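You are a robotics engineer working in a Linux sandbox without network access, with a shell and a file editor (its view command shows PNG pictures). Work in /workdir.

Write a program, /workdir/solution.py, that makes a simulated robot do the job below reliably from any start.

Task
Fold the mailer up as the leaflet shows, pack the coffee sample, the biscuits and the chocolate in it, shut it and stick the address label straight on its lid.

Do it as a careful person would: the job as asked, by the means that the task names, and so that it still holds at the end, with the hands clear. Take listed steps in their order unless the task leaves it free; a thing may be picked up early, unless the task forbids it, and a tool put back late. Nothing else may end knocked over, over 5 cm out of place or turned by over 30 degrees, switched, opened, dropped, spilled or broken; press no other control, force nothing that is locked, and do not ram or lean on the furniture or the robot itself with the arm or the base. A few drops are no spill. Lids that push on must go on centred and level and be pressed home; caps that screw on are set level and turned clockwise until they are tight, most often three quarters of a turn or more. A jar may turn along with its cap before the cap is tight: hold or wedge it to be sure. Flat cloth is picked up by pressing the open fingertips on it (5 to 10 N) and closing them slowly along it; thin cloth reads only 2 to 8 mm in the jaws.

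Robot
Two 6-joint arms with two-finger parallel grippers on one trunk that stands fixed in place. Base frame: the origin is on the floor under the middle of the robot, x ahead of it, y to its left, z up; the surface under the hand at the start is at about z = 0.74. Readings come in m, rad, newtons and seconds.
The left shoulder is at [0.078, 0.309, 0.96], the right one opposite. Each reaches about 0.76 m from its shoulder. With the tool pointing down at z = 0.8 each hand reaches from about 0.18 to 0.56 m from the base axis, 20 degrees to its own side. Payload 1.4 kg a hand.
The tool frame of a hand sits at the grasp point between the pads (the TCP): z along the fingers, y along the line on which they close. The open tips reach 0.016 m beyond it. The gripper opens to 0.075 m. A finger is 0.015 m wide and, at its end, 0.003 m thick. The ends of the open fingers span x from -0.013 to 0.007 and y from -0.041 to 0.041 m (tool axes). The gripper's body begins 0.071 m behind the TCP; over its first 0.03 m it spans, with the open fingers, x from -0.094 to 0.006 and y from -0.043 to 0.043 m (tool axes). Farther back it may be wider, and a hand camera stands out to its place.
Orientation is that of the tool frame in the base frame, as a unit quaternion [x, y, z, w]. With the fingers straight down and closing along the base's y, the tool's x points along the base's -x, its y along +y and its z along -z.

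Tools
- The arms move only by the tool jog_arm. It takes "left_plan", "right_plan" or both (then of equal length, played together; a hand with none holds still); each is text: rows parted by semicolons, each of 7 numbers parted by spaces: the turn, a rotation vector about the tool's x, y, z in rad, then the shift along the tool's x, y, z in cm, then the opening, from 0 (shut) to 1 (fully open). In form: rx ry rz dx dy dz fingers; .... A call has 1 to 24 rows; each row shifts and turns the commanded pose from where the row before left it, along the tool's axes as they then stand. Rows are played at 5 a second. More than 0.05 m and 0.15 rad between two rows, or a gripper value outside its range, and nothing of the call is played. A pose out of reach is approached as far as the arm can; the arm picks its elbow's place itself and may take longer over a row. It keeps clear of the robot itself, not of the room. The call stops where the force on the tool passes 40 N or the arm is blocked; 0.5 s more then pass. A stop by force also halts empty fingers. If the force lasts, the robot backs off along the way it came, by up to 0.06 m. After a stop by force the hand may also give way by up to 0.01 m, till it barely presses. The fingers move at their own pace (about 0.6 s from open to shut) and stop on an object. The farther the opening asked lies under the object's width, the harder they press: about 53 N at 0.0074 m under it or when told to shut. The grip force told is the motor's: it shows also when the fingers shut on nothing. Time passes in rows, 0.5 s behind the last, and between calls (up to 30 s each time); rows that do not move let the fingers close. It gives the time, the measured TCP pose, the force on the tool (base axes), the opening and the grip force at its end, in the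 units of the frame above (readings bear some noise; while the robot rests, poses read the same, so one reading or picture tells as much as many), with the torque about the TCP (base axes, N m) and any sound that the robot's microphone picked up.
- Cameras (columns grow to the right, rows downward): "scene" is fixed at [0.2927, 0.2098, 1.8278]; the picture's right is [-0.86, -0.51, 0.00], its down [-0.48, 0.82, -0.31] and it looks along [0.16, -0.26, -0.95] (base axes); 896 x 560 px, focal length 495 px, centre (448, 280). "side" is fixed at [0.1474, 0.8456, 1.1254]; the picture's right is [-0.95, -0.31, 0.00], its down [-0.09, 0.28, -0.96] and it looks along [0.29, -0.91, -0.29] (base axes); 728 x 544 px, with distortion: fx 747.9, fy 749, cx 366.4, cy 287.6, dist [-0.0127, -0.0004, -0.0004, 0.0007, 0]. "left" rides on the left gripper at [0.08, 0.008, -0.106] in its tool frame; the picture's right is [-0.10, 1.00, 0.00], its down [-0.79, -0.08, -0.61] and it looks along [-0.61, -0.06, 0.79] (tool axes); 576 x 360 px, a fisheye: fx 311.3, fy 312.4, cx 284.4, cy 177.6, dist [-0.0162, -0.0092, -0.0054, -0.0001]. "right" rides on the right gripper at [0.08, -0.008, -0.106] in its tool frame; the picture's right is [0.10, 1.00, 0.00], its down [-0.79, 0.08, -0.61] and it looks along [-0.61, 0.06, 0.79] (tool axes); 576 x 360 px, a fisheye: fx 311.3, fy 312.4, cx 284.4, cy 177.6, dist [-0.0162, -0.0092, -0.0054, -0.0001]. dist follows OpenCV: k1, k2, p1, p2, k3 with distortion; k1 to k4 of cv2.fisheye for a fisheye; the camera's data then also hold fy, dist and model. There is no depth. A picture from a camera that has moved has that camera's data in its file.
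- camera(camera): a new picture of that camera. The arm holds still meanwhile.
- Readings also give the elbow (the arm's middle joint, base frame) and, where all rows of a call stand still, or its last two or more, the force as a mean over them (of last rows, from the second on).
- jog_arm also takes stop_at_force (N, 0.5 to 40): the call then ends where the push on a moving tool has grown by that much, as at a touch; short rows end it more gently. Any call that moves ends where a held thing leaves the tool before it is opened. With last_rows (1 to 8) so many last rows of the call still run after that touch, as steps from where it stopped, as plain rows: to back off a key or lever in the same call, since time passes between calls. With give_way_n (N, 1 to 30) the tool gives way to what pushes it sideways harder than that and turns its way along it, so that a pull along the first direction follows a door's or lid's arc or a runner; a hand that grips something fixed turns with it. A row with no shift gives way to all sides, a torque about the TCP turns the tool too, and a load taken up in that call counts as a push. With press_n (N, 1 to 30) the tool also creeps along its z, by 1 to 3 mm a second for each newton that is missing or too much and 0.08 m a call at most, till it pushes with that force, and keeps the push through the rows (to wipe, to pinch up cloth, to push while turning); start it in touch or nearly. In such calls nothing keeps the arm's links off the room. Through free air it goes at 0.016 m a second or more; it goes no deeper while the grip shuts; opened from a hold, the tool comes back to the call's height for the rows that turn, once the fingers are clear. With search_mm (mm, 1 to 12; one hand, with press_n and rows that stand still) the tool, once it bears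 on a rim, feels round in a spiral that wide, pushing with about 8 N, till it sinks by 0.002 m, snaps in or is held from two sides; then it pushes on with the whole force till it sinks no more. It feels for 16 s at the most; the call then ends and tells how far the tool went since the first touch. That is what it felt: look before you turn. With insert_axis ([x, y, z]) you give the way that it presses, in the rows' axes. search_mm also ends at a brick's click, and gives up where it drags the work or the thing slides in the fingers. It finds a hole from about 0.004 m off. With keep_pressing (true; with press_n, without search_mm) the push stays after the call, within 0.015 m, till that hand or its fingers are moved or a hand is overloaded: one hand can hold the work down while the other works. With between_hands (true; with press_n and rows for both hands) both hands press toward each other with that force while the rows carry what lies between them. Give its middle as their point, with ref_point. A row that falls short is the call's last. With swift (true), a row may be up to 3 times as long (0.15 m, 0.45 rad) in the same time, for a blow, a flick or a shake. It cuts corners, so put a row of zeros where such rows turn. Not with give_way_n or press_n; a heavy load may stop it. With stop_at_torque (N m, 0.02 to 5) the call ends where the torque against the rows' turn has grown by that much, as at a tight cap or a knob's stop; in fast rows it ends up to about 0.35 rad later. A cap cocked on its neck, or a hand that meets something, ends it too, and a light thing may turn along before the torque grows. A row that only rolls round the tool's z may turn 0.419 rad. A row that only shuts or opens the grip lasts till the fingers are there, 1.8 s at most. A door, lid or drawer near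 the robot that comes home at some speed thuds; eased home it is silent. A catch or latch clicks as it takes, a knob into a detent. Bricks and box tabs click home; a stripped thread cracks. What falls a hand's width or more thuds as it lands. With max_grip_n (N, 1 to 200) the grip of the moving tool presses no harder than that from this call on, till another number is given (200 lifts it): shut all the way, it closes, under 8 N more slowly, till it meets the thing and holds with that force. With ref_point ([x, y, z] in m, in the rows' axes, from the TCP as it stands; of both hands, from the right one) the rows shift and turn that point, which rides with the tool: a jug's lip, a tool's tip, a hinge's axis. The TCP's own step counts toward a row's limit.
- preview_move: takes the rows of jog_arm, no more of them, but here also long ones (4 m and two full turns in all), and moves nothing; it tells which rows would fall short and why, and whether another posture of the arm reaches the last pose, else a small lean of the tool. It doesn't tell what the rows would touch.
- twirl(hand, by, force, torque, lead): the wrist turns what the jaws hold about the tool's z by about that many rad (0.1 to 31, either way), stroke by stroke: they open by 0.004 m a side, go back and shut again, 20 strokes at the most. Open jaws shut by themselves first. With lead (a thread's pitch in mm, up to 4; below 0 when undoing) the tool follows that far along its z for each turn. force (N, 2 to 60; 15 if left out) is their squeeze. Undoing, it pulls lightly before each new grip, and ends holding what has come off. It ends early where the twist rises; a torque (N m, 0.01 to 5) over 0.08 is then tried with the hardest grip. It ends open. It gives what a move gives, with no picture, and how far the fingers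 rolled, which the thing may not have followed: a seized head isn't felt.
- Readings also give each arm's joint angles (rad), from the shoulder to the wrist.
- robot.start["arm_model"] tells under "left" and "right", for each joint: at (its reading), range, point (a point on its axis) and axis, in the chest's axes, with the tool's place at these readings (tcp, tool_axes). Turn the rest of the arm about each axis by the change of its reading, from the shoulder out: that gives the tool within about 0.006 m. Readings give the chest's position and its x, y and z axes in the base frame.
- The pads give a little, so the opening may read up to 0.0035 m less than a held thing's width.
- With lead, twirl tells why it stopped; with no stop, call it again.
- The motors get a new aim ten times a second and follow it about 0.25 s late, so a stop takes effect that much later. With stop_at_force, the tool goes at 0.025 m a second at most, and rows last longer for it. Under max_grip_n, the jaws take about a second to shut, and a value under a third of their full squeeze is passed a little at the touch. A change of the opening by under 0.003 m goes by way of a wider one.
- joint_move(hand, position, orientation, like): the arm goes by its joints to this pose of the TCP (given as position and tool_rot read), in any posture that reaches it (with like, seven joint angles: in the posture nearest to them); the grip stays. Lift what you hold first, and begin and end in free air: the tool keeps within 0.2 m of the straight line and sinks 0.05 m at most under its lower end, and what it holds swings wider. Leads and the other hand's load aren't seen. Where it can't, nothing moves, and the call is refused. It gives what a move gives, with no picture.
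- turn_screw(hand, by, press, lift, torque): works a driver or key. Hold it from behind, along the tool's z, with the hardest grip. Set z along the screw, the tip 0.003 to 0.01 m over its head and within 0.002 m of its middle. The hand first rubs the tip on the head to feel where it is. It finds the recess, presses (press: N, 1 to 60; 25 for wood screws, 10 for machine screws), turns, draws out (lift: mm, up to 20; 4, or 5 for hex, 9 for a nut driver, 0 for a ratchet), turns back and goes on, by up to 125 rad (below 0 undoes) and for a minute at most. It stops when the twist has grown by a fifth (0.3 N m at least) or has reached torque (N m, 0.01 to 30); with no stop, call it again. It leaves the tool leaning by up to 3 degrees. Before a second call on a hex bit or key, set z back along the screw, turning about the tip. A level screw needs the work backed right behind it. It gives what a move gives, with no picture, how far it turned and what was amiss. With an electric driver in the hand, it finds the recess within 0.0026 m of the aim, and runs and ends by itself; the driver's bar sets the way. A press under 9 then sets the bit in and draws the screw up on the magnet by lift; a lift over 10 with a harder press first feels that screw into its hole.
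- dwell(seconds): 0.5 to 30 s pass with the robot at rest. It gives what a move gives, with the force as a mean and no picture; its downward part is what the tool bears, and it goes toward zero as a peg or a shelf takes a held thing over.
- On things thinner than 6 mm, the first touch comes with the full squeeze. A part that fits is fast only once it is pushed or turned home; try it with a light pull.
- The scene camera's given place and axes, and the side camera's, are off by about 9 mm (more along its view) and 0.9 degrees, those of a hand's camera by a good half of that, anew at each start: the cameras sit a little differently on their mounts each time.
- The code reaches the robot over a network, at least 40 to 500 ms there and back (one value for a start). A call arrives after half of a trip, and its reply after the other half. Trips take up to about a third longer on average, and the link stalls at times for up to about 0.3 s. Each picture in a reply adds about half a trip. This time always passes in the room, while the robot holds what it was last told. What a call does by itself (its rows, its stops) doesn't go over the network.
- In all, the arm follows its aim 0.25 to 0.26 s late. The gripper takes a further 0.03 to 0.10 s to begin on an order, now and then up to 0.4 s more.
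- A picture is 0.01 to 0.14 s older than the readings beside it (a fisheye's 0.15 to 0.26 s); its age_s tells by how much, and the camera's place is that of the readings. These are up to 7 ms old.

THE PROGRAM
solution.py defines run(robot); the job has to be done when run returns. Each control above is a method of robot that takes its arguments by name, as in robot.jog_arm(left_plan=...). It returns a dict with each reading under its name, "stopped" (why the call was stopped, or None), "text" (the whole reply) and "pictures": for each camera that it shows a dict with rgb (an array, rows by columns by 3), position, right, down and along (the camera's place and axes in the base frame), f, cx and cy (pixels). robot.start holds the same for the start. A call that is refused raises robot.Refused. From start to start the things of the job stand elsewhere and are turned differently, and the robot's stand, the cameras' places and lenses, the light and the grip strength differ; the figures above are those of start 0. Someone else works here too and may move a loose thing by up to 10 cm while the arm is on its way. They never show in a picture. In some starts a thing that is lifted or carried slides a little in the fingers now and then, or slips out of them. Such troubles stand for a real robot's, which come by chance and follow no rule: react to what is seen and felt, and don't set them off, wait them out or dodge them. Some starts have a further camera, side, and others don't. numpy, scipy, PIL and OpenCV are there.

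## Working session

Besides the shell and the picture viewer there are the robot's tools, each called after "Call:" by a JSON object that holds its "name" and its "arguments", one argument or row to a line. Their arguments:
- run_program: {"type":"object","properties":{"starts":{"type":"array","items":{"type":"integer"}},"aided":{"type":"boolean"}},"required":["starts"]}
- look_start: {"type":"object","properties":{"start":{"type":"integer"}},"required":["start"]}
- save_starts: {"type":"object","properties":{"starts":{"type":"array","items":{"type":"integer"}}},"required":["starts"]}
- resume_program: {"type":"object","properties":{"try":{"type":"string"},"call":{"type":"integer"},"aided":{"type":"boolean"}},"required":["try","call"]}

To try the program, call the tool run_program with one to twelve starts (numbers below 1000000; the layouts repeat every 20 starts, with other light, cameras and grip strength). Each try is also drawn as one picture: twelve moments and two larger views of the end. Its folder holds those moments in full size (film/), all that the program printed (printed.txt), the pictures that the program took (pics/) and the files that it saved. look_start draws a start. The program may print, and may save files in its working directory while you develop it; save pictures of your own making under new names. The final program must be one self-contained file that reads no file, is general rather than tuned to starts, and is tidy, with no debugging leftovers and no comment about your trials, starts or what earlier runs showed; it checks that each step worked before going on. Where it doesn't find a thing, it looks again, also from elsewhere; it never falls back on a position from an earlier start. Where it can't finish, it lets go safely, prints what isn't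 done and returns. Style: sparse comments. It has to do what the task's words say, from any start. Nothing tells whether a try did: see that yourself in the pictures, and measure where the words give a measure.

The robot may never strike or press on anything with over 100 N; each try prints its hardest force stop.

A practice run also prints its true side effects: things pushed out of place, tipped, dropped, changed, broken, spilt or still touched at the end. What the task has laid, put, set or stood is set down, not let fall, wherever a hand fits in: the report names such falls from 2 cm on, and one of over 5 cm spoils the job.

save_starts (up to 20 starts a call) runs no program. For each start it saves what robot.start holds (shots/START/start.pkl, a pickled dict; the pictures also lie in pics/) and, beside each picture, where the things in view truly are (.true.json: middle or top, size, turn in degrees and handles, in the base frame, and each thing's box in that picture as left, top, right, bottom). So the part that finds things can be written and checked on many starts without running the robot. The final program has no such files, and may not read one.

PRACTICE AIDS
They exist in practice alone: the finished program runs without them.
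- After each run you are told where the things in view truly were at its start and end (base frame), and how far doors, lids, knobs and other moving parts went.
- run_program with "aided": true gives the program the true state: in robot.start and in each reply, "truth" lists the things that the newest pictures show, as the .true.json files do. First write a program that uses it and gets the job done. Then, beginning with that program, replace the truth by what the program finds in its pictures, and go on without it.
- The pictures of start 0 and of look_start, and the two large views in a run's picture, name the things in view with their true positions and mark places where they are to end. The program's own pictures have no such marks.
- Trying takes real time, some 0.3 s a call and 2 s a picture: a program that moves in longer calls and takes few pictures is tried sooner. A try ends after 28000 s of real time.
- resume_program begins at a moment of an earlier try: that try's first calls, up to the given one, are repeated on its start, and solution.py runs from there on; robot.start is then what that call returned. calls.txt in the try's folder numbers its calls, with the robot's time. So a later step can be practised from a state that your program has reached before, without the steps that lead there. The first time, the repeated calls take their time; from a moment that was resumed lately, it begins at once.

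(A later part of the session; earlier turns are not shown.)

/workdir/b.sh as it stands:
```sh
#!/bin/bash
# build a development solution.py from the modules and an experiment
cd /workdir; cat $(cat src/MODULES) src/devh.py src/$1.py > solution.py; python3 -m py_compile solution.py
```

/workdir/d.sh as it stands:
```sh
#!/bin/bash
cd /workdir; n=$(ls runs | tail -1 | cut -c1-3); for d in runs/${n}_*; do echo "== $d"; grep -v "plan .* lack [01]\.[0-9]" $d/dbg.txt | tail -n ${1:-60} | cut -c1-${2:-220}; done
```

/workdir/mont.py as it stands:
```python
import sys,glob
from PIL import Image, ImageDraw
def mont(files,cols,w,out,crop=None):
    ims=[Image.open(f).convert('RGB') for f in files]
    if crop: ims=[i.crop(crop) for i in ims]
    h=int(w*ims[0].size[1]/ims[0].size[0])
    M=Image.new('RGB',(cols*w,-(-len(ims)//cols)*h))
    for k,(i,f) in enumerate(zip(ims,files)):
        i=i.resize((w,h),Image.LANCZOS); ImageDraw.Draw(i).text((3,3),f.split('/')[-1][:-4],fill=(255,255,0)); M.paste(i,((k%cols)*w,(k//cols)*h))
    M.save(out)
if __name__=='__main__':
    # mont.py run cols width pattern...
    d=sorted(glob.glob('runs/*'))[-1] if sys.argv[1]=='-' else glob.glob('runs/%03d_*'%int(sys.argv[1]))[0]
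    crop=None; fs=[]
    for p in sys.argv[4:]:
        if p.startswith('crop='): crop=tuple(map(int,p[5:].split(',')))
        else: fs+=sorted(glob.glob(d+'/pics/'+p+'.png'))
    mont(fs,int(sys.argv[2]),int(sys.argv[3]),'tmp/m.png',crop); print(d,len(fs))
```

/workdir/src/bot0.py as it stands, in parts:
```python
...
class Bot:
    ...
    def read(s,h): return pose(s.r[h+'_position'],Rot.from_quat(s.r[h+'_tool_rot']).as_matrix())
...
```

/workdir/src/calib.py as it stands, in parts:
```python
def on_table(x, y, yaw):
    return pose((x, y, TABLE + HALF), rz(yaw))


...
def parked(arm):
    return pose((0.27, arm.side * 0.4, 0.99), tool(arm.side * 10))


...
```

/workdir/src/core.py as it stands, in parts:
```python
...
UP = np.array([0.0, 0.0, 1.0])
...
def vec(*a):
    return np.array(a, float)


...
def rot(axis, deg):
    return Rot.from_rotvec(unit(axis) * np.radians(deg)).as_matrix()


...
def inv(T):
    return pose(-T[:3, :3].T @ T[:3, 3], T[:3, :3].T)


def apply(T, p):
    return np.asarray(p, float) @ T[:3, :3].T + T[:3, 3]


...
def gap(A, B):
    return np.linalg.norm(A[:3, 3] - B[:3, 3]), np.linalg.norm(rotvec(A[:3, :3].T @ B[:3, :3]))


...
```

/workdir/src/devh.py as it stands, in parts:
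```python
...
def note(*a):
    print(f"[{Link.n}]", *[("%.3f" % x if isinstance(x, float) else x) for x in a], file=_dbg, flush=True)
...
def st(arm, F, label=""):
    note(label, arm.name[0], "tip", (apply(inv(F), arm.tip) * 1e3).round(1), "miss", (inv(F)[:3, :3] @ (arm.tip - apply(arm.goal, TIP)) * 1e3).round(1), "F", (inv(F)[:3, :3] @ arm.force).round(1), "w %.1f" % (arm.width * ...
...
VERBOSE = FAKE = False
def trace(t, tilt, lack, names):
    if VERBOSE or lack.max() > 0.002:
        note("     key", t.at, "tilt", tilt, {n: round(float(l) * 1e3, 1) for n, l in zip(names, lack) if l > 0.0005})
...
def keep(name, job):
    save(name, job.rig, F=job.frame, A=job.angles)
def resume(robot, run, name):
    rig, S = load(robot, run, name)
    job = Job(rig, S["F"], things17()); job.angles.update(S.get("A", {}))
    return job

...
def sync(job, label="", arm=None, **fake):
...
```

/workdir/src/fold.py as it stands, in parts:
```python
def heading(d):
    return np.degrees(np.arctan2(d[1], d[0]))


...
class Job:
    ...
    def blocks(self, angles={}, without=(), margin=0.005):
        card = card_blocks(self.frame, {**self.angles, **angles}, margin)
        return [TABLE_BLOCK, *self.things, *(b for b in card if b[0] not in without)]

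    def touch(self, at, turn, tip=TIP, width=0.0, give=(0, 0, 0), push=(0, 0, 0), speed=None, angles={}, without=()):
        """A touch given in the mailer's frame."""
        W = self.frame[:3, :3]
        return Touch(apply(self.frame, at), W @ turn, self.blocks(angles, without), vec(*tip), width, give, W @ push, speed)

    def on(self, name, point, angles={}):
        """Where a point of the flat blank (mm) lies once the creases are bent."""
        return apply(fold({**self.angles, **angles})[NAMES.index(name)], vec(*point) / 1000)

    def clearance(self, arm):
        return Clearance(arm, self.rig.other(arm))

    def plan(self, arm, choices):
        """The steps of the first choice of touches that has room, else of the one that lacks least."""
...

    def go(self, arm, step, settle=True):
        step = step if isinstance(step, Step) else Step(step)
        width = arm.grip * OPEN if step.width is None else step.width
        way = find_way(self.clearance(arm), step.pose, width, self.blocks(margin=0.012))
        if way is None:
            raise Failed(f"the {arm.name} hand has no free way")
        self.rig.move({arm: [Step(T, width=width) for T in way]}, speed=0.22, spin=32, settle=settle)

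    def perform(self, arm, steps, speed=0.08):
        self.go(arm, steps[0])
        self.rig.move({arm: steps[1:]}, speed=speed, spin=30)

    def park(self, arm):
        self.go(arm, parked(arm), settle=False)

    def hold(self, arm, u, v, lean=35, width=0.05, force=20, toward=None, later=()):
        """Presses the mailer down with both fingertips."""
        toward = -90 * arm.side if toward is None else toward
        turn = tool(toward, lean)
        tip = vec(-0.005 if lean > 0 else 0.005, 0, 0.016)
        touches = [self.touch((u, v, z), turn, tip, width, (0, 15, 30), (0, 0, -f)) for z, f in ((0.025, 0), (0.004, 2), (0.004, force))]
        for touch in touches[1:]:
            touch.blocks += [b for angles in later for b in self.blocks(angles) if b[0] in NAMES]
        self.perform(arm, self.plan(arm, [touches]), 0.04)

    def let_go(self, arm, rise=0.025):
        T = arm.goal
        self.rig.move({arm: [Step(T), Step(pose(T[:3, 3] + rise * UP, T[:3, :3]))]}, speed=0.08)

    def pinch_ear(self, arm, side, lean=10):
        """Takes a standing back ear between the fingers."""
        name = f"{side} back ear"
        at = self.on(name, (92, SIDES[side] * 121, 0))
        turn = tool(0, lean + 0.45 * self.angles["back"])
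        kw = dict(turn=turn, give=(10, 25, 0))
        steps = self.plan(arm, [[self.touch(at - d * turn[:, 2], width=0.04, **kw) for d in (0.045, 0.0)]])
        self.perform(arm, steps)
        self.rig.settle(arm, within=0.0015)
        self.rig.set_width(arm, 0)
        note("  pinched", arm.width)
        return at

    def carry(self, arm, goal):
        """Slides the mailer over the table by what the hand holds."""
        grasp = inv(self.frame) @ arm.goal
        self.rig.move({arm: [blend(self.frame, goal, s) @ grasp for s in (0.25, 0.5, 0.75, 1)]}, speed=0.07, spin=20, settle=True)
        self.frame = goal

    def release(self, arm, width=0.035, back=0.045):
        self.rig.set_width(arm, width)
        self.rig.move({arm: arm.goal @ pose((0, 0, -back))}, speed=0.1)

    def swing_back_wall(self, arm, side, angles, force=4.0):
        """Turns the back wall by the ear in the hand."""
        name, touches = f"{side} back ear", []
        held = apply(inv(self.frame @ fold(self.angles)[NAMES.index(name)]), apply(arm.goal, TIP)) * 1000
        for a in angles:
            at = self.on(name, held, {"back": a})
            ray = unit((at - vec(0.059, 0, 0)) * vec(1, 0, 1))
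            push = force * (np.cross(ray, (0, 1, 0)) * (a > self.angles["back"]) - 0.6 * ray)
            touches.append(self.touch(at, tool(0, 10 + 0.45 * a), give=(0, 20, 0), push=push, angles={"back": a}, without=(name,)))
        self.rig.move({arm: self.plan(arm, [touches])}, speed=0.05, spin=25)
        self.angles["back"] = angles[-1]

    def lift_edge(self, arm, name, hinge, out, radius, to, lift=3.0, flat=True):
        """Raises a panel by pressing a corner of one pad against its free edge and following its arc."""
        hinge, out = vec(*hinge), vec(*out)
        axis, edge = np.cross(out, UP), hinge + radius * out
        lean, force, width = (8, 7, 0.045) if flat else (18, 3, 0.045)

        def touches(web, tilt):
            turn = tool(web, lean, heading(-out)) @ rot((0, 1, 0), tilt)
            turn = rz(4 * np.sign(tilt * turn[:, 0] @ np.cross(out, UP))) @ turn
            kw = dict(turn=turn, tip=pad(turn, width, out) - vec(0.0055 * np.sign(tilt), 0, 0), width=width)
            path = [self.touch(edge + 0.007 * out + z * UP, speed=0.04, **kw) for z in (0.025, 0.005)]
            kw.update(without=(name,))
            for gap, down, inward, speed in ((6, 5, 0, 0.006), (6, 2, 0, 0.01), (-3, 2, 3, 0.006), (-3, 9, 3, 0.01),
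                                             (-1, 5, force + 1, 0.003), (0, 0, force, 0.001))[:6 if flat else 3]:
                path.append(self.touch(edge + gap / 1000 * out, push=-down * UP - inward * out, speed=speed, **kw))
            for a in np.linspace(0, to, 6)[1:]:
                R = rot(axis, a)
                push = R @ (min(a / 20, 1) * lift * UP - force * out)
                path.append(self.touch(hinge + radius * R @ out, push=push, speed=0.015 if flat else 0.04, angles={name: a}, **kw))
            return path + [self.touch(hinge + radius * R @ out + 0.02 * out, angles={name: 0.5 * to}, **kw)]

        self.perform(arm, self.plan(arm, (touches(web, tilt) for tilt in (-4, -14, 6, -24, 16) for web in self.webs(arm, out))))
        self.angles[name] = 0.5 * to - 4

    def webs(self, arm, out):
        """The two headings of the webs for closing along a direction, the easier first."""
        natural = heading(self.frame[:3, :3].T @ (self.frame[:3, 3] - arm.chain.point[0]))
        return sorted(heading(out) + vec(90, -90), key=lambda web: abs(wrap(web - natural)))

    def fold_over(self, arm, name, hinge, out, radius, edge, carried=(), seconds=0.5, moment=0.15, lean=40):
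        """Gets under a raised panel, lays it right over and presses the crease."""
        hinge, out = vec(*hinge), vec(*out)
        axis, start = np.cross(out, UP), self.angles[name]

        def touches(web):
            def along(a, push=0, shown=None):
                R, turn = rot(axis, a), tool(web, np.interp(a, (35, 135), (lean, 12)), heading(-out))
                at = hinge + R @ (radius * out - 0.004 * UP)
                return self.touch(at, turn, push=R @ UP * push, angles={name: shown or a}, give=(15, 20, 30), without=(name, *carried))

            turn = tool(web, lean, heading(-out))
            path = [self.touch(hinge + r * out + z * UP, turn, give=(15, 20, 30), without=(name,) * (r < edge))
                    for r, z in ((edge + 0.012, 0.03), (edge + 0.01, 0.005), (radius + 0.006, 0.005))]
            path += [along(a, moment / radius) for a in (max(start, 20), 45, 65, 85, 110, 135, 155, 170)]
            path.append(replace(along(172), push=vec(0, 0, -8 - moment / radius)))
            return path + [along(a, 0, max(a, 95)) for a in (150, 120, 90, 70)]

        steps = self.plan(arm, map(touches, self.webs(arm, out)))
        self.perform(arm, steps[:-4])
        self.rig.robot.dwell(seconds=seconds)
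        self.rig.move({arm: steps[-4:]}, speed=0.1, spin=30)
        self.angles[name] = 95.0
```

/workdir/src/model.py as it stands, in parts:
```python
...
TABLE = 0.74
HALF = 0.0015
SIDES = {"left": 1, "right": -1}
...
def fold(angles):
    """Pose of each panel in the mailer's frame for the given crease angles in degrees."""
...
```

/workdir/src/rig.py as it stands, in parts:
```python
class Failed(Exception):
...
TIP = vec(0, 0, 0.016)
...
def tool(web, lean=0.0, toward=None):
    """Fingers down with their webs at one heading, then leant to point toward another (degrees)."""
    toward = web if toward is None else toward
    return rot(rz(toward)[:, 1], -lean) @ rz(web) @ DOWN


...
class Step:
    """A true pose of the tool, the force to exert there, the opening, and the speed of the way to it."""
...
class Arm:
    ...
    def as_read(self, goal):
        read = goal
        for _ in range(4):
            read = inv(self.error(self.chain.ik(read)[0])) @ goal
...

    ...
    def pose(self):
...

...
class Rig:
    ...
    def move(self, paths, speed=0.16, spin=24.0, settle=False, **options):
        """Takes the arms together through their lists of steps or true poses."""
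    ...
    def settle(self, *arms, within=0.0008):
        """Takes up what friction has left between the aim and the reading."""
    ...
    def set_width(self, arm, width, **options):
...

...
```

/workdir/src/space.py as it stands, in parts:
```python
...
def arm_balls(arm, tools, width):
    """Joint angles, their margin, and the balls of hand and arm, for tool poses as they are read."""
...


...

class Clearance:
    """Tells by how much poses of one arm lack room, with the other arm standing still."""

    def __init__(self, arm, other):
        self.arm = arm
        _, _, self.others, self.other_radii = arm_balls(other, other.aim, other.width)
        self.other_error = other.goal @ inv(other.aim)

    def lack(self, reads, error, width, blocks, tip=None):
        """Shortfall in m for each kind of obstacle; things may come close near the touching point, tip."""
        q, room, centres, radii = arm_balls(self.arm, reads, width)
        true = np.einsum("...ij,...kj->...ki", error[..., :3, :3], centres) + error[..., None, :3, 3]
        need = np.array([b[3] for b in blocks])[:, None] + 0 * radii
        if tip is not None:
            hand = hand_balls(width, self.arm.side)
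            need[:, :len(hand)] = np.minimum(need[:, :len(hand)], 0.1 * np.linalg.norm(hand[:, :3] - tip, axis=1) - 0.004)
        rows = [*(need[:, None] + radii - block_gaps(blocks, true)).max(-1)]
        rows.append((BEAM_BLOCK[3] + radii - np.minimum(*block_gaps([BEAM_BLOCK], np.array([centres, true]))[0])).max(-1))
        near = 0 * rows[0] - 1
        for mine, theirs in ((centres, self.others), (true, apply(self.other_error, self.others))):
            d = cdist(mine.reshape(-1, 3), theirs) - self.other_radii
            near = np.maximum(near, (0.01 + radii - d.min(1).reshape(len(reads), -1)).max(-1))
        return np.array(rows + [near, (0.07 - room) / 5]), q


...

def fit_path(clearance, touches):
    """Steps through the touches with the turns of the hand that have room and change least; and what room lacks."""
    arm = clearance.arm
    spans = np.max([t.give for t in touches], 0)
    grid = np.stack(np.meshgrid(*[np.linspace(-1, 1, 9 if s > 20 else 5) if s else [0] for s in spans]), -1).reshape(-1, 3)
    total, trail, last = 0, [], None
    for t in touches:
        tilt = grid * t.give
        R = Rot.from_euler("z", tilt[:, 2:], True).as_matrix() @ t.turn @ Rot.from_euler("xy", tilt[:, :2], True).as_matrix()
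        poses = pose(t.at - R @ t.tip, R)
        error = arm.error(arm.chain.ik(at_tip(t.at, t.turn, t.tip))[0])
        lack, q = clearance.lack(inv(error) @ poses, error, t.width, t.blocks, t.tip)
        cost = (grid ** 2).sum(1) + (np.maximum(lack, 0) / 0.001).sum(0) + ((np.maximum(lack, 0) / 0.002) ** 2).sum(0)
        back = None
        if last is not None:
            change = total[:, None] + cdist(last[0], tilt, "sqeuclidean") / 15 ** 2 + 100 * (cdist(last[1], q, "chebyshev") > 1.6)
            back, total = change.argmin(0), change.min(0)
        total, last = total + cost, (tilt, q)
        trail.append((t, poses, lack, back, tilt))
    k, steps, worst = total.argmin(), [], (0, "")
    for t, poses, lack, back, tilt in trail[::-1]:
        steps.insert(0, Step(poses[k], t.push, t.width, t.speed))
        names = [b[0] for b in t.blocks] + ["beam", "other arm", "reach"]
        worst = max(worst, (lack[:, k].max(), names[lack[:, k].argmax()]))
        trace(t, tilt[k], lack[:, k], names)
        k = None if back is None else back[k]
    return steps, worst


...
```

Call:
{"name": "resume_program", "arguments": {
  "try": "007_start17",
  "call": 28,
  "aided": true
}}

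```text
start 17: the program ran to its end; ended at 257 s after 109 calls; force stops 0; side effects: none; picture: runs/032_start17/film.png
truly, at the start (base frame, m): mailer middle [0.341, -0.033, 0.741], turned -101.0 degrees; coffee sample middle [0.593, 0.288, 0.756], turned 88.0 degrees; mailer inside top [0.345, -0.034, 0.743], turned -101.0 degrees; biscuits middle [0.499, 0.302, 0.756], turned 79.0 degrees; chocolate middle [0.407, 0.305, 0.756], turned 87.0 degrees; address label middle [0.436, -0.362, 0.815], turned -101.0 degrees; mailer right outer wall middle [0.317, -0.16, 0.741], turned to -0.0 degrees (shut 90.0, open 0.0); mailer right wall top middle [0.309, -0.198, 0.741], turned to 0.0 degrees (shut 90.0, open 0.0); mailer right front ear middle [0.228, -0.13, 0.741], turned to -0.0 degrees (shut 90.0, open 0.0); mailer right back ear middle [0.41, -0.165, 0.741], turned to 0.0 degrees (shut 90.0, open 0.0); mailer front wall middle [0.249, -0.015, 0.741], turned to 0.0 degrees (shut 90.0, open 0.0); mailer back wall middle [0.434, -0.051, 0.741], turned to -0.0 degrees (shut 90.0, open 0.0); mailer right inner wall middle [0.302, -0.235, 0.741], turned to 0.0 degrees (shut 90.0, open 0.0); mailer right lid wing middle [0.504, -0.176, 0.741], turned to 0.0 degrees (shut 90.0, open 0.0); mailer left outer wall middle [0.366, 0.093, 0.741], turned to -0.0 degrees (shut 90.0, open 0.0); mailer lid middle [0.525, -0.069, 0.741], turned to -0.0 degrees (shut 90.0, open 0.0)
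truly, at the end (base frame, m): mailer middle [0.339, -0.037, 0.742], turned -88.0 degrees; coffee sample middle [0.593, 0.288, 0.756], turned 88.0 degrees; mailer inside top [0.343, -0.037, 0.743], turned -88.0 degrees; biscuits middle [0.499, 0.302, 0.756], turned 79.0 degrees; chocolate middle [0.407, 0.305, 0.756], turned 87.0 degrees; address label middle [0.436, -0.362, 0.815], turned -101.0 degrees; mailer front wall middle [0.245, -0.04, 0.742], turned to -0.2 degrees (shut 90.0, open 0.0); mailer back wall middle [0.432, -0.034, 0.752], turned to 17.2 degrees (shut 90.0, open 0.0); mailer right outer wall middle [0.344, -0.166, 0.742], turned to -0.0 degrees (shut 90.0, open 0.0); mailer right back ear middle [0.426, -0.124, 0.777], turned to 89.9 degrees (shut 90.0, open 0.0); mailer right front ear middle [0.25, -0.157, 0.742], turned to 0.0 degrees (shut 90.0, open 0.0); mailer right wall top middle [0.345, -0.205, 0.742], turned to 0.0 degrees (shut 90.0, open 0.0); mailer left back ear middle [0.419, 0.055, 0.777], turned to 91.3 degrees (shut 90.0, open 0.0); mailer left outer wall middle [0.334, 0.092, 0.742], turned to 0.0 degrees (shut 90.0, open 0.0); mailer left front ear middle [0.241, 0.076, 0.742], turned to 0.3 degrees (shut 90.0, open 0.0); mailer right inner wall middle [0.346, -0.243, 0.742], turned to 0.0 degrees (shut 90.0, open 0.0)
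truly, parts that move: mailer right outer wall turns from 90 (shut) to 0 (open) degrees: -0 at the start, -0 to -0 on the way, -0 at the end; mailer right wall top turns from 90 (shut) to 0 (open) degrees: 0 at the start, 0 to 0 on the way, 0 at the end; mailer right front ear turns from 90 (shut) to 0 (open) degrees: -0 at the start, -0 to -0 on the way, 0 at the end; mailer right back ear turns from 90 (shut) to 0 (open) degrees: 0 at the start, 0 to 172 on the way, 89.9 at the end; mailer front wall turns from 90 (shut) to 0 (open) degrees: 0 at the start, -0.3 to 0.1 on the way, -0.2 at the end; mailer back wall turns from 90 (shut) to 0 (open) degrees: -0 at the start, -0.3 to 48.6 on the way, 17.2 at the end; mailer right inner wall turns from 90 (shut) to 0 (open) degrees: 0 at the start, 0 to 0 on the way, 0 at the end; mailer right lid wing turns from 90 (shut) to 0 (open) degrees: 0 at the start, 0 to 0.3 on the way, 0.3 at the end
```

```bash
cd /workdir; ./d.sh 60 200; python3 mont.py - 3 480 '*_side' crop=100,120,640,500
```

```text
== runs/032_start17
[41] lifted [0.341, -0.033, 0.742] -11.000 0 Rbackear=22
[53] folded [0.341, -0.033, 0.742] -11.000 0 Rbackear=96
[61]   pinched 0.002
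[71] carried [0.344, -0.039, 0.742] 0.000 0 Rbackear=90
[86] lifted [0.344, -0.039, 0.742] 0.000 0 Lbackear=26 Rbackear=90
[99] folded [0.344, -0.039, 0.742] 0.000 0 Lbackear=97 Rbackear=90
[99] CHECKPOINT ears
[116]   pinched 0.002
[119] pinched [0.349, -0.035, 0.741] 0.000 0 Lbackear=91 Rbackear=90
[123] swung [0.346, -0.034, 0.741] 2.000 0 back=48 Lbackear=92 Rbackear=90
[123]  l tip [54.5 88.7 40. ] miss [23.2  8.4 15.4] F [9.  0.5 5.3] w 2.1
[136] carried [0.339, -0.037, 0.742] 2.000 0 back=17 Lbackear=91 Rbackear=90
[137] CHECKPOINT back
runs/032_start17 8
```

```bash
cd /workdir; python3 - <<'E'
s=open('src/fold.py').read()
a=s.index("    def pinch_ear"); b=s.index("    def carry")
s=s[:a]+'''    def pinch_ear(self, arm, side, to=None):
        """Takes a standing back ear between the fingers, so that it could turn the back wall to an angle."""
        name, now = f"{side} back ear", self.angles["back"]
        point = (90, SIDES[side] * 119, 0)
        turns = [] if to is None else list(np.linspace(now, to, 7)[1:])

        def touches(lean):
            turn, at = tool(0, lean), self.on(name, point)
            path = [self.touch(at - d * turn[:, 2], turn, width=0.04) for d in (0.04, 0.0)]
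            return path + [self.touch(self.on(name, point, {"back": a}), tool(0, lean + a - now), push=-7 * UP,
                                      angles={"back": a}, without=(name,)) for a in turns]

        steps = self.plan(arm, map(touches, (10, 20, 0, 30) if to is None else min(52 - to + now, 10) + vec(0, 4, -5, 8)))
        self.perform(arm, steps[:2])
        self.rig.settle(arm, within=0.0015)
        self.rig.set_width(arm, 0)
        note("  pinched", arm.width)
        return steps[2:]

    def swing_back_wall(self, arm, to):
        hinge = self.frame @ pose((0.059, 0, 0))
        grasp, now = inv(hinge) @ arm.goal, self.angles["back"]
        path = [Step(hinge @ pose(0 * UP, rot((0, -1, 0), a - now)) @ grasp, -4 * UP) for a in np.linspace(now, to, 5)[1:]]
        self.rig.move({arm: path}, speed=0.06, spin=25)
        self.angles["back"] = to

'''+s[b:]
a=s.index("    def swing_back_wall(self, arm, side"); b=s.index("    def lift_edge")
s=s[:a]+s[b:]
open('src/fold.py','w').write(s)
E
cat > src/x2.py <<'E'
def main(robot):
    job=resume(robot,'032_start17','ears'); rig=job.rig
    L,R=rig.left,rig.right
    job.park(R)
    for to in (50,78,97):
        steps=job.pinch_ear(L,'left',to)
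        rig.move({L:steps},speed=0.05,spin=20); job.angles['back']=to
        sync(job,'swung',L); st(L,job.frame); job.angles['back']=to
        job.swing_back_wall(L,0.53*to-3)
        if to==97: job.carry(L,on_table(0.385,-0.04,0))
        job.release(L)
        sync(job,'released',L)
    job.park(L)
    keep('back',job)
    job.hold(L,0.01,0.03,30,0.03,later=[{'front':a} for a in (60,90,120)])
    job.lift_edge(R,'front',(-0.059,-0.04,0),(-1,0,0),0.07,50,lift=6)
    sync(job,'lifted',R)
    keep('front',job)
E
./b.sh x2; python3 fake.py 2>&1 | grep -v "lack 0"
```

```text
  pinched 0.000
 l tip [56.9 86.6 42.3] miss [0. 0. 0.] F [0. 0. 0.] w 0.0
  pinched 0.000
 l tip [37.3 86.6 36.3] miss [ 0. -0.  0.] F [0. 0. 0.] w 0.0
  pinched 0.000
 l tip [26.6 86.6 27.3] miss [-0. -0.  0.] F [0. 0. 0.] w 0.0
     key [ 0.281 -0.08   0.795] tilt [0 0 0] {'other arm': 6.9}
     key [ 0.261 -0.08   0.795] tilt [0 0 0] {'reach': 97.3}
     key [ 0.281 -0.08   0.795] tilt [0 0 0] {'reach': 87.4}
     key [ 0.272 -0.08   0.786] tilt [0 0 0] {'reach': 91.6}
     key [ 0.265 -0.08   0.776] tilt [0 0 0] {'reach': 95.1}
     key [ 0.26  -0.08   0.765] tilt [0 0 0] {'reach': 97.9}
     key [ 0.257 -0.08   0.754] tilt [0 0 0] {'reach': 99.7}
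     key [ 0.256 -0.08   0.741] tilt [0 0 0] {'reach': 100.3}
     key [ 0.257 -0.08   0.741] tilt [0 0 0] {'reach': 99.8}
     key [ 0.259 -0.08   0.741] tilt [0 0 0] {'reach': 98.7}
     key [ 0.259 -0.08   0.741] tilt [0 0 0] {'reach': 98.7}
     key [ 0.25  -0.08   0.741] tilt [0 0 0] {'reach': 103.6}
     key [ 0.25  -0.08   0.741] tilt [0 0 0] {'reach': 103.6}
     key [ 0.249 -0.08   0.746] tilt [0 0 0] {'reach': 104.1}
     key [ 0.249 -0.08   0.766] tilt [0 0 0] {'reach': 104.0}
robot time 73 s, cpu 4 s
```

```bash
cd /workdir; sed -i "s/job.hold(L,0.01,0.03,30/job.hold(L,0.01,0.04,30/; s/(-0.059,-0.04,0)/(-0.059,-0.05,0)/" src/x2.py; ./b.sh x2; python3 fake.py 2>&1 | grep -v "lack 0" | tail -3
```

```text
  pinched 0.000
 l tip [26.6 86.6 27.3] miss [-0. -0.  0.] F [0. 0. 0.] w 0.0
robot time 73 s, cpu 8 s
```

Call:
{"name": "resume_program", "arguments": {
  "try": "032_start17",
  "call": 99,
  "aided": true
}}

```text
start 17: the program ran to its end; ended at 325 s after 80 calls; force stops 0; side effects: gift box is still touched; picture: runs/033_start17/film.png
truly, at the start (base frame, m): mailer middle [0.341, -0.033, 0.741], turned -101.0 degrees; coffee sample middle [0.593, 0.288, 0.756], turned 88.0 degrees; mailer inside top [0.345, -0.034, 0.743], turned -101.0 degrees; biscuits middle [0.499, 0.302, 0.756], turned 79.0 degrees; chocolate middle [0.407, 0.305, 0.756], turned 87.0 degrees; address label middle [0.436, -0.362, 0.815], turned -101.0 degrees; mailer right outer wall middle [0.317, -0.16, 0.741], turned to -0.0 degrees (shut 90.0, open 0.0); mailer right wall top middle [0.309, -0.198, 0.741], turned to 0.0 degrees (shut 90.0, open 0.0); mailer right front ear middle [0.228, -0.13, 0.741], turned to -0.0 degrees (shut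 90.0, open 0.0); mailer right back ear middle [0.41, -0.165, 0.741], turned to 0.0 degrees (shut 90.0, open 0.0); mailer front wall middle [0.249, -0.015, 0.741], turned to 0.0 degrees (shut 90.0, open 0.0); mailer back wall middle [0.434, -0.051, 0.741], turned to -0.0 degrees (shut 90.0, open 0.0); mailer right inner wall middle [0.302, -0.235, 0.741], turned to 0.0 degrees (shut 90.0, open 0.0); mailer right lid wing middle [0.504, -0.176, 0.741], turned to 0.0 degrees (shut 90.0, open 0.0); mailer left outer wall middle [0.366, 0.093, 0.741], turned to -0.0 degrees (shut 90.0, open 0.0); mailer lid middle [0.525, -0.069, 0.741], turned to -0.0 degrees (shut 90.0, open 0.0)
truly, at the end (base frame, m): mailer middle [0.405, -0.044, 0.741], turned -88.0 degrees; coffee sample middle [0.593, 0.288, 0.756], turned 88.0 degrees; mailer inside top [0.409, -0.044, 0.743], turned -88.0 degrees; biscuits middle [0.499, 0.302, 0.756], turned 79.0 degrees; chocolate middle [0.407, 0.305, 0.756], turned 87.0 degrees; address label middle [0.436, -0.362, 0.815], turned -101.0 degrees; mailer front wall middle [0.311, -0.048, 0.742], turned to 0.0 degrees (shut 90.0, open 0.0); mailer left back ear middle [0.47, 0.048, 0.784], turned to 89.6 degrees (shut 90.0, open 0.0); mailer left outer wall middle [0.401, 0.085, 0.742], turned to 0.1 degrees (shut 90.0, open 0.0); mailer back wall middle [0.492, -0.041, 0.764], turned to 40.0 degrees (shut 90.0, open 0.0); mailer right front ear middle [0.317, -0.164, 0.742], turned to 0.0 degrees (shut 90.0, open 0.0); mailer left wall top middle [0.399, 0.124, 0.742], turned to -0.0 degrees (shut 90.0, open 0.0); mailer left front ear middle [0.308, 0.069, 0.742], turned to 0.3 degrees (shut 90.0, open 0.0); mailer left inner wall middle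 [0.398, 0.162, 0.742], turned to -0.0 degrees (shut 90.0, open 0.0); mailer right back ear middle [0.477, -0.131, 0.784], turned to 90.0 degrees (shut 90.0, open 0.0); mailer right outer wall middle [0.41, -0.173, 0.742], turned to 0.1 degrees (shut 90.0, open 0.0)
truly, parts that move: mailer right outer wall turns from 90 (shut) to 0 (open) degrees: -0 at the start, -0 to 0.1 on the way, 0.1 at the end; mailer right wall top turns from 90 (shut) to 0 (open) degrees: 0 at the start, 0 to 0 on the way, 0 at the end; mailer right front ear turns from 90 (shut) to 0 (open) degrees: -0 at the start, -0 to -0 on the way, 0 at the end; mailer right back ear turns from 90 (shut) to 0 (open) degrees: 0 at the start, 0 to 172 on the way, 90 at the end; mailer front wall turns from 90 (shut) to 0 (open) degrees: 0 at the start, 0 to 1.1 on the way, 0 at the end; mailer back wall turns from 90 (shut) to 0 (open) degrees: -0 at the start, -0.4 to 92.3 on the way, 40 at the end; mailer right inner wall turns from 90 (shut) to 0 (open) degrees: 0 at the start, 0 to 0 on the way, -0 at the end; mailer right lid wing turns from 90 (shut) to 0 (open) degrees: 0 at the start, 0 to 0.2 on the way, 0.2 at the end
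```

```bash
cd /workdir; ./d.sh 60 200; python3 mont.py - 4 380 '*_side' crop=100,60,640,500
```

```text
== runs/033_start17
[107]   pinched 0.002
[111] swung [0.343, -0.04, 0.741] 0.000 0 back=50 Lbackear=90 Rbackear=90
[111]  l tip [56.4 91.2 39.2] miss [-1.4  3.6 -3.1] F [1.3 0.2 8.5] w 2.1
[117] released [0.343, -0.04, 0.741] 0.000 0 back=19 Lbackear=90 Rbackear=90
[117]      key [0.412 0.051 0.819] tilt [0 0 0] {'reach': 11.2}
[124]   pinched 0.002
[128] swung [0.343, -0.039, 0.742] 1.000 0 back=78 Lbackear=90 Rbackear=90
[128]  l tip [39.2 91.1 34.4] miss [ 0.6  2.8 -1.9] F [ 2.2 -1.1  6.8] w 2.2
[134] released [0.344, -0.039, 0.741] 1.000 0 back=33 Lbackear=89 Rbackear=90
[134]      key [0.398 0.054 0.783] tilt [0 0 0] {'reach': 5.4}
[134]      key [0.406 0.054 0.822] tilt [0 0 0] {'reach': 60.5}
[134]      key [0.403 0.054 0.822] tilt [0 0 0] {'reach': 3.7}
[134]      key [0.355 0.053 0.769] tilt [0 0 0] {'lid': 2.9, 'tuck': 2.9, 'left wing': 3.0}
[134]      key [0.36  0.053 0.774] tilt [0 0 0] {'lid': 2.9, 'tuck': 2.9, 'left wing': 3.0}
[134]      key [0.367 0.053 0.779] tilt [0 0 0] {'lid': 2.9, 'tuck': 2.9, 'left wing': 3.0}
[134]      key [0.374 0.053 0.782] tilt [0 0 0] {'lid': 2.9, 'tuck': 2.9, 'left wing': 3.0}
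[134]      key [0.382 0.053 0.784] tilt [0 0 0] {'lid': 2.9, 'tuck': 2.9, 'left wing': 3.0}
[134]      key [0.39  0.053 0.784] tilt [0 0 0] {'lid': 2.9, 'tuck': 2.9, 'left wing': 3.0}
[134]      key [0.398 0.054 0.783] tilt [0 0 0] {'lid': 2.9, 'tuck': 2.9, 'left wing': 3.0, 'reach': 57.3}
[134]      key [0.409 0.054 0.821] tilt [0 0 0] {'reach': 71.4}
[134]      key [0.355 0.053 0.769] tilt [0 0 0] {'table': 7.6, 'front': 5.6, 'left front ear': 7.1}
[134]   plan left lack 3.7 reach
[145]   pinched 0.002
[149] swung [0.342, -0.035, 0.742] 1.000 1 back=92 Lbackear=90 Rbackear=90
[149]  l tip [27.8 91.7 24.8] miss [-0.6  5.3 -2.4] F [ 1.4  0.3 11. ] w 2.1
[160] released [0.402, -0.043, 0.741] 1.000 0 back=41 Lbackear=90 Rbackear=90
[161] CHECKPOINT back
[179] lifted [0.405, -0.044, 0.741] 2.000 0 back=40 Lbackear=90 Rbackear=90
[179] CHECKPOINT front
runs/033_start17 8
```

View /workdir/tmp/m.png

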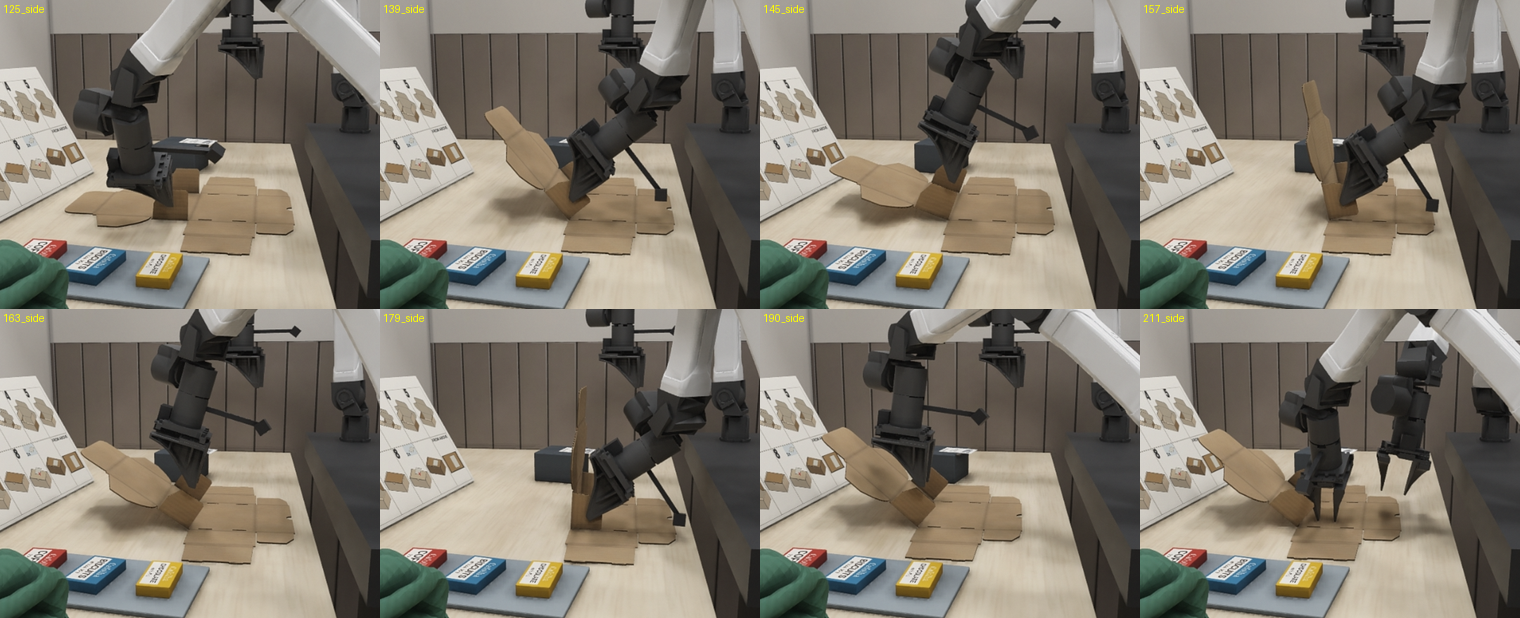

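```bash
cd /workdir; python3 - <<'E'
s=open('src/fold.py').read()
s=s.replace("lean, force, width = (8, 7, 0.045) if flat else (18, 3, 0.045)","lean, force, width = (8, 4 + lift, 0.045) if flat else (18, lift, 0.045)")
open('src/fold.py','w').write(s)
E
cat > src/x2.py <<'E'
def main(robot):
    job=resume(robot,'033_start17','back'); rig=job.rig
    L,R=rig.left,rig.right
    job.hold(L,-0.02,-0.03,30,0.03,later=[{'front':a} for a in (60,80)])
    sync(job,'held',R)
    job.lift_edge(R,'front',(-0.059,-0.035,0),(-1,0,0),0.07,45,lift=5)
    sync(job,'lifted',R,front=18)
    job.lift_edge(R,'front',(-0.059,-0.035,0),(-1,0,0),0.07,75,lift=5,flat=False)
    sync(job,'lifted',R,front=35)
    job.let_go(L)
    keep('front1',job)
    job.hold(L,0.03,0.035,25,0.05,25,later=[{'front':a} for a in (120,150,175)])
    job.fold_over(R,'front',(-0.059,-0.04,0),(-1,0,0),0.055,0.07,('left front ear','right front ear'),3,0.35,30)
    job.let_go(L)
    job.park(L)
    sync(job,'folded',R,front=98)
    job.park(R)
    keep('front',job)
E
./b.sh x2; python3 fake.py 2>&1 | grep -v "lack 0" | tail -30
```

```text
     key [ 0.253 -0.079  0.766] tilt [0 0 0] {'other arm': 38.4}
     key [ 0.26  -0.079  0.791] tilt [0 0 0] {'reach': 28.4}
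     key [ 0.28  -0.079  0.791] tilt [0 0 0] {'other arm': 17.9, 'reach': 20.7}
     key [ 0.273 -0.079  0.783] tilt [0 0 0] {'other arm': 13.4, 'reach': 23.4}
     key [ 0.267 -0.079  0.773] tilt [0 0 0] {'other arm': 5.9, 'reach': 25.7}
     key [ 0.263 -0.079  0.763] tilt [0 0 0] {'other arm': 1.2, 'reach': 27.5}
     key [ 0.26  -0.079  0.752] tilt [0 0 0] {'reach': 28.6}
     key [ 0.26  -0.079  0.741] tilt [0 0 0] {'reach': 29.1}
     key [ 0.261 -0.079  0.741] tilt [0 0 0] {'reach': 28.6}
     key [ 0.263 -0.079  0.741] tilt [0 0 0] {'reach': 27.8}
     key [ 0.263 -0.079  0.741] tilt [0 0 0] {'reach': 27.8}
     key [ 0.254 -0.079  0.741] tilt [0 0 0] {'reach': 31.6}
     key [ 0.254 -0.079  0.741] tilt [0 0 0] {'reach': 31.6}
     key [ 0.253 -0.079  0.746] tilt [0 0 0] {'reach': 32.0}
     key [ 0.253 -0.079  0.766] tilt [0 0 0] {'reach': 31.8}
  plan right lack 28.8 other arm
robot time 6 s, cpu 3 s
Traceback (most recent call last):
  File "/workdir/fake.py", line 41, in <module>
    try: sol.main(fake)
         ~~~~~~~~^^^^^^
  File "solution.py", line 1120, in main
    job.lift_edge(R,'front',(-0.059,-0.035,0),(-1,0,0),0.07,45,lift=5)
    ~~~~~~~~~~~~~^^^^^^^^^^^^^^^^^^^^^^^^^^^^^^^^^^^^^^^^^^^^^^^^^^^^^
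  File "solution.py", line 996, in lift_edge
    self.perform(arm, self.plan(arm, (touches(web, tilt) for tilt in (-4, -14, 6, -24, 16) for web in self.webs(arm, out))))
                      ~~~~~~~~~^^^^^^^^^^^^^^^^^^^^^^^^^^^^^^^^^^^^^^^^^^^^^^^^^^^^^^^^^^^^^^^^^^^^^^^^^^^^^^^^^^^^^^^^^^^^
  File "solution.py", line 907, in plan
    raise Failed(f"the {arm.name} hand has no room ({best[1]})")
sol.Failed: the right hand has no room (other arm)
```

```bash
cd /workdir; python3 - <<'E'
s=open('src/space.py').read()
a=s.index("class Clearance:"); b=s.index("    def lack(self")
s=s[:a]+'''class Clearance:
    """Tells by how much poses of one arm lack room, with the other arm at the given steps."""

    def __init__(self, arm, other, steps):
        self.arm = arm
        read, true, radii = [np.full((1, 3), 9.0)], [np.full((1, 3), 9.0)], [[0]]
        for step in steps:
            T = other.as_read(step.pose)
            _, _, centres, r = arm_balls(other, T, other.width if step.width is None else step.width)
            read.append(centres), true.append(apply(step.pose @ inv(T), centres)), radii.append(r)
        self.others, self.other_radii = (np.concatenate(read), np.concatenate(true)), np.concatenate(radii)

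'''+s[b:]
s=s.replace("for mine, theirs in ((centres, self.others), (true, apply(self.other_error, self.others))):","for mine, theirs in zip((centres, true), self.others):")
s=s.replace("def fit_path(clearance, touches):","def fit_path(clearance, touches, supple=15.0):")
s=s.replace('"sqeuclidean") / 15 ** 2','"sqeuclidean") / supple ** 2')
s=s.replace("""        trace(t, tilt[k], lack[:, k], names)
""","""        trace(t, tilt[k], lack[:, k], names)
""")
open('src/space.py','w').write(s)

s=open('src/fold.py').read()
a=s.index("    def clearance(self"); b=s.index("    def go(self")
s=s[:a]+'''    def clearance(self, arm, steps=None):
        other = self.rig.other(arm)
        return Clearance(arm, other, [Step(other.goal)] if steps is None else steps)

    def plan(self, arm, choices, others=None, supple=15.0):
        """The steps of the first choice of touches that has room, else of the one that lacks least."""
        best, clearance = None, self.clearance(arm, others)
        for k, touches in enumerate(choices):
            steps, (lack, what) = fit_path(clearance, touches, supple)
            if best is None or lack < best[0]:
                best, self.planned = (lack, what, steps, k), touches
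            if lack < 0.002:
                break
        note("  plan", arm.name, "lack %.1f" % (best[0] * 1e3), best[1], "choice", best[3])
        if best[0] > 0.007:
            raise Failed(f"the {arm.name} hand has no room ({best[1]})")
        return best[2]

'''+s[b:]
a=s.index("    def hold(self"); b=s.index("    def let_go")
s=s[:a]+'''    def hold(self, arm, spots, work, force=20):
        """Presses the mailer down at one of the spots (u, v, opening), clear of the other hand's planned work."""
        swept = list({b[1].tobytes(): b for t in self.planned for b in t.blocks}.values())

        def touches(u, v, width, web):
            path = [self.touch((u, v, z), tool(web, 10), TIP, width, (0, 40, 80)) for z in (0.03, 0.005)]
            path[1].blocks = swept + self.blocks()
            return path

        outward = heading(self.frame[:3, :3].T @ (self.frame[:3, 3] - arm.chain.point[0]))
        above, down = self.plan(arm, [touches(*spot, outward + turn) for spot in spots for turn in (0, 10)], work, 0.1)
        self.go(arm, above)
        corners = apply(down.pose, [(x, 0, 0.016) for x in (-0.0055, 0.0065)])
        T = pose((TABLE + 2 * HALF - corners[:, 2].min()) * UP) @ down.pose
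        self.rig.move({arm: [Step(pose(0.004 * UP) @ T, speed=0.05), Step(T, -3 * UP, speed=0.007), Step(T, -force * UP)]})

    def work(self, arm, choices, spots, force=20):
        """Plans for one hand while the other holds the mailer down, and brings both to their places."""
        other = self.rig.other(arm)
        steps = self.plan(arm, choices, [])
        planned, clearance = self.planned, self.clearance(arm)
        fixed = [replace(t, at=apply(s.pose, t.tip), turn=s.pose[:3, :3], give=(0, 0, 0)) for t, s in zip(planned, steps)]
        held = -other.push[2] > 10 and fit_path(clearance, fixed)[1][0] < 0.004 and any(
            np.linalg.norm(apply(inv(self.frame), other.tip)[:2] - s[:2]) < 0.012 for s in spots)
        if not held:
            self.park(other)
        self.go(arm, steps[0])
        if not held:
            self.planned = planned
            self.hold(other, spots, steps, force)
        return steps[1:]

'''+s[b:]
s=s.replace('''    def park(self, arm):
        self.go(arm, parked(arm), settle=False)
''','''    def park(self, arm):
        if -arm.push[2] > 10:
            self.let_go(arm)
        if gap(arm.goal, parked(arm))[0] > 0.02:
            self.go(arm, parked(arm), settle=False)
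''')
s=s.replace("def lift_edge(self, arm, name, hinge, out, radius, to, lift=3.0, flat=True):","def lift_edge(self, arm, name, hinge, out, radius, to, spots, lift=3.0, flat=True):")
s=s.replace("""        self.perform(arm, self.plan(arm, (touches(web, tilt) for tilt in (-4, -14, 6, -24, 16) for web in self.webs(arm, out))))
""","""        steps = self.work(arm, (touches(web, tilt) for tilt in (-4, -14, 6, -24, 16) for web in self.webs(arm, out)), spots)
        self.rig.move({arm: steps}, speed=0.08)
""")
s=s.replace("radius, edge, carried=(),","radius, edge, spots, carried=(),")
s=s.replace("""        steps = self.plan(arm, map(touches, self.webs(arm, out)))
        self.perform(arm, steps[:-4])
""","""        steps = self.work(arm, map(touches, self.webs(arm, out)), spots)
        self.rig.move({arm: steps[:-4]}, speed=0.07, spin=30)
""")
open('src/fold.py','w').write(s)
s=open('src/devh.py').read()
s=s.replace("    if VERBOSE or lack.max() > 0.002:","    if VERBOSE:")
open('src/devh.py','w').write(s)
E
cat > src/x2.py <<'E'
def main(robot):
    job=resume(robot,'033_start17','back'); rig=job.rig
    L,R=rig.left,rig.right
    A=[(u,v,0.05) for u,v in ((-0.02,-0.02),(-0.01,-0.02),(-0.02,0.0),(0.0,-0.02),(-0.02,0.02),(-0.02,0.04))]
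    job.lift_edge(R,'front',(-0.059,-0.035,0),(-1,0,0),0.07,45,A,lift=5)
    sync(job,'lifted',R,front=18); st(L,job.frame,f'{L.pose[:3,2]} {L.pose[:3,0]}')
    job.lift_edge(R,'front',(-0.059,-0.035,0),(-1,0,0),0.07,75,A,lift=5,flat=False)
    sync(job,'lifted',R,front=35)
    job.park(L)
    keep('front1',job)
    B=[(u,v,0.05) for u,v in ((0.025,0.02),(0.03,0.035),(0.04,0.02),(0.04,0.045))]
    job.fold_over(R,'front',(-0.059,-0.04,0),(-1,0,0),0.055,0.07,B,('left front ear','right front ear'),3,0.35,30)
    st(L,job.frame,f'{L.pose[:3,2]} {L.pose[:3,0]}')
    job.park(L)
    sync(job,'folded',R,front=98)
    job.park(R)
    keep('front',job)
E
./b.sh x2; python3 fake.py 2>&1 | tail -30
```

```text
  plan right lack 0.0  choice 0
  plan left lack 2.3 table choice 10
[-0.452 -0.618 -0.643] [ 0.38   0.519 -0.766] l tip [-20.   40.    6.5] miss [-0.  0.  0.] F [0. 0. 0.] w 50.0
  plan right lack 0.0  choice 0
  plan right lack 0.0  choice 0
  plan left lack 6.0 left back ear choice 6
[-0.452 -0.618 -0.643] [ 0.38   0.519 -0.766] l tip [40.  45.   6.5] miss [-0.  0.  0.] F [0. 0. 0.] w 50.0
robot time 82 s, cpu 15 s
```

```bash
cd /workdir; cat > src/x3.py <<'E'
def main(robot):
    job=resume(robot,'033_start17','back'); rig=job.rig
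    L,R=rig.left,rig.right
    def work(arm,choices,spots,force=20):
        steps=job.plan(arm,choices,[]); other=rig.other(arm)
        swept = list({b[1].tobytes(): b for t in job.planned for b in t.blocks}.values())
        cl=job.clearance(other,steps)
        outward = heading(job.frame[:3, :3].T @ (job.frame[:3, 3] - other.chain.point[0]))
        for u in US:
            row=[]
            for v in VS:
                t=job.touch((u,v*other.side,0.006),tool(outward,10),TIP,W,(0,40,80)); t.blocks=swept
                s,(lack,what)=fit_path(cl,[t]); Rr=job.frame[:3,:3].T@s[0].pose[:3,:3]
                row.append('%4.0f %-8.8s %4.0f/%3.0f'%(lack*1e3,what.replace('left ','L').replace('right ','R'),heading(Rr[:,1])+90,np.degrees(np.arcsin(-Rr[2,0]*-1))))
            print(u,' | '.join(row))
        raise Failed()
    job.work=work
    W=0.07; US=(-0.03,-0.015,0,0.015); VS=(-0.03,-0.01,0.01,0.03,0.05)
    for to,flat in ((45,True),(75,False)):
      for v in (-0.035,-0.07):
        try: job.lift_edge(R,'front',(-0.059,v,0),(-1,0,0),0.07,to,[],lift=5,flat=flat)
        except Failed: pass
    job.angles['front']=35; US=(0.02,0.03,0.04)
    for W in (0.07,0.03):
      for v in (-0.06,):
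        try: job.fold_over(R,'front',(-0.059,v,0),(-1,0,0),0.055,0.07,[],('left front ear','right front ear'),3,0.35,30)
        except Failed: pass
E
./b.sh x3; python3 fake.py 2>&1 | tail -40
```

```text
  plan right lack 0.0  choice 0
-0.03   17 other ar  213/ 20 |   20 other ar   73/-50 |   19 other ar   53/-40 |    8 other ar   53/-50 |    1 table      53/-50
-0.015   11 other ar   73/-50 |   10 other ar   73/-50 |   10 other ar   73/-50 |    5 tuck       53/-50 |    3 other ar   53/-40
0    4 tuck       73/-50 |    3 other ar   93/-50 |    1 Louter     73/-50 |    0            53/-40 |    0            53/-40
0.015    1 Louter     93/-50 |    0            73/-40 |    0            93/-40 |    0            93/-30 |    0            73/-20
  plan right lack 0.0  choice 0
-0.03   19 other ar   73/-50 |   17 other ar   73/-50 |   13 other ar   73/-50 |    1 other ar   53/-40 |    0            73/-40
-0.015   10 other ar   73/-50 |    7 other ar   73/-50 |    2 other ar   73/-50 |    0           113/-30 |    0           153/ -0
0    1 Louter     93/-50 |    0 other ar   93/-40 |    0            93/-30 |    0           113/-30 |    0           153/-10
0.015    0            93/-40 |    0           113/-40 |    0            93/-20 |    0           153/-10 |    0           113/-10
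  plan right lack 0.0  choice 0
-0.03   23 other ar   73/-50 |   16 other ar   73/-50 |   12 other ar   73/-50 |    3 other ar   73/-50 |    0            53/-40
-0.015   20 other ar   73/-50 |   16 other ar   73/-50 |    9 other ar   73/-50 |    0            53/-40 |    0            53/-30
0   18 other ar   73/-40 |   17 other ar   73/-40 |    5 other ar   73/-50 |    0            53/-40 |    0            53/-30
0.015   13 other ar   93/-50 |    8 other ar   93/-50 |    1 table      73/-50 |    0            73/-40 |    0            73/-30
  plan right lack 0.0  choice 0
-0.03   14 other ar   73/-50 |    5 other ar   73/-50 |    0 other ar   53/-40 |    0            53/-40 |    0           133/-40
-0.015   11 other ar   73/-50 |    1 Louter     73/-50 |    0 other ar   73/-40 |    0            93/-40 |    0           153/ -0
0    9 other ar   73/-50 |    4 tuck       73/-50 |    0            73/-40 |    0            73/-30 |    0           153/-10
0.015    6 other ar  113/-40 |    0           113/-40 |    0           113/-30 |    0           113/-20 |    0           113/-10
  plan right lack 0.0  choice 0
0.02   28 other ar   93/-50 |   20 other ar   53/-50 |    8 other ar   53/-50 |    9 other ar   53/-40 |    0            53/-40
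0.03   24 other ar   93/-50 |   26 other ar   93/-40 |    6 other ar   53/-50 |    5 other ar   53/-40 |    2 tuck       53/-40
0.04   22 other ar   73/-40 |   22 other ar   73/-40 |   18 other ar   73/-50 |    5 tuck       53/-40 |    3 other ar   53/-30
  plan right lack 0.0  choice 0
0.02   28 other ar   93/-50 |   26 other ar   93/-50 |   18 other ar   53/-50 |   10 other ar   53/-40 |    4 Lback ea  113/-50
0.03   24 other ar   93/-50 |   21 other ar   53/-50 |   16 other ar   53/-50 |    7 Lback ea   73/-50 |    5 other ar  173/ -0
0.04   24 other ar   93/-50 |   15 tuck       73/-50 |   16 other ar   73/-50 |   11 Lback ea   73/-50 |    7 Lback ea  113/-50
robot time 0 s, cpu 19 s
```

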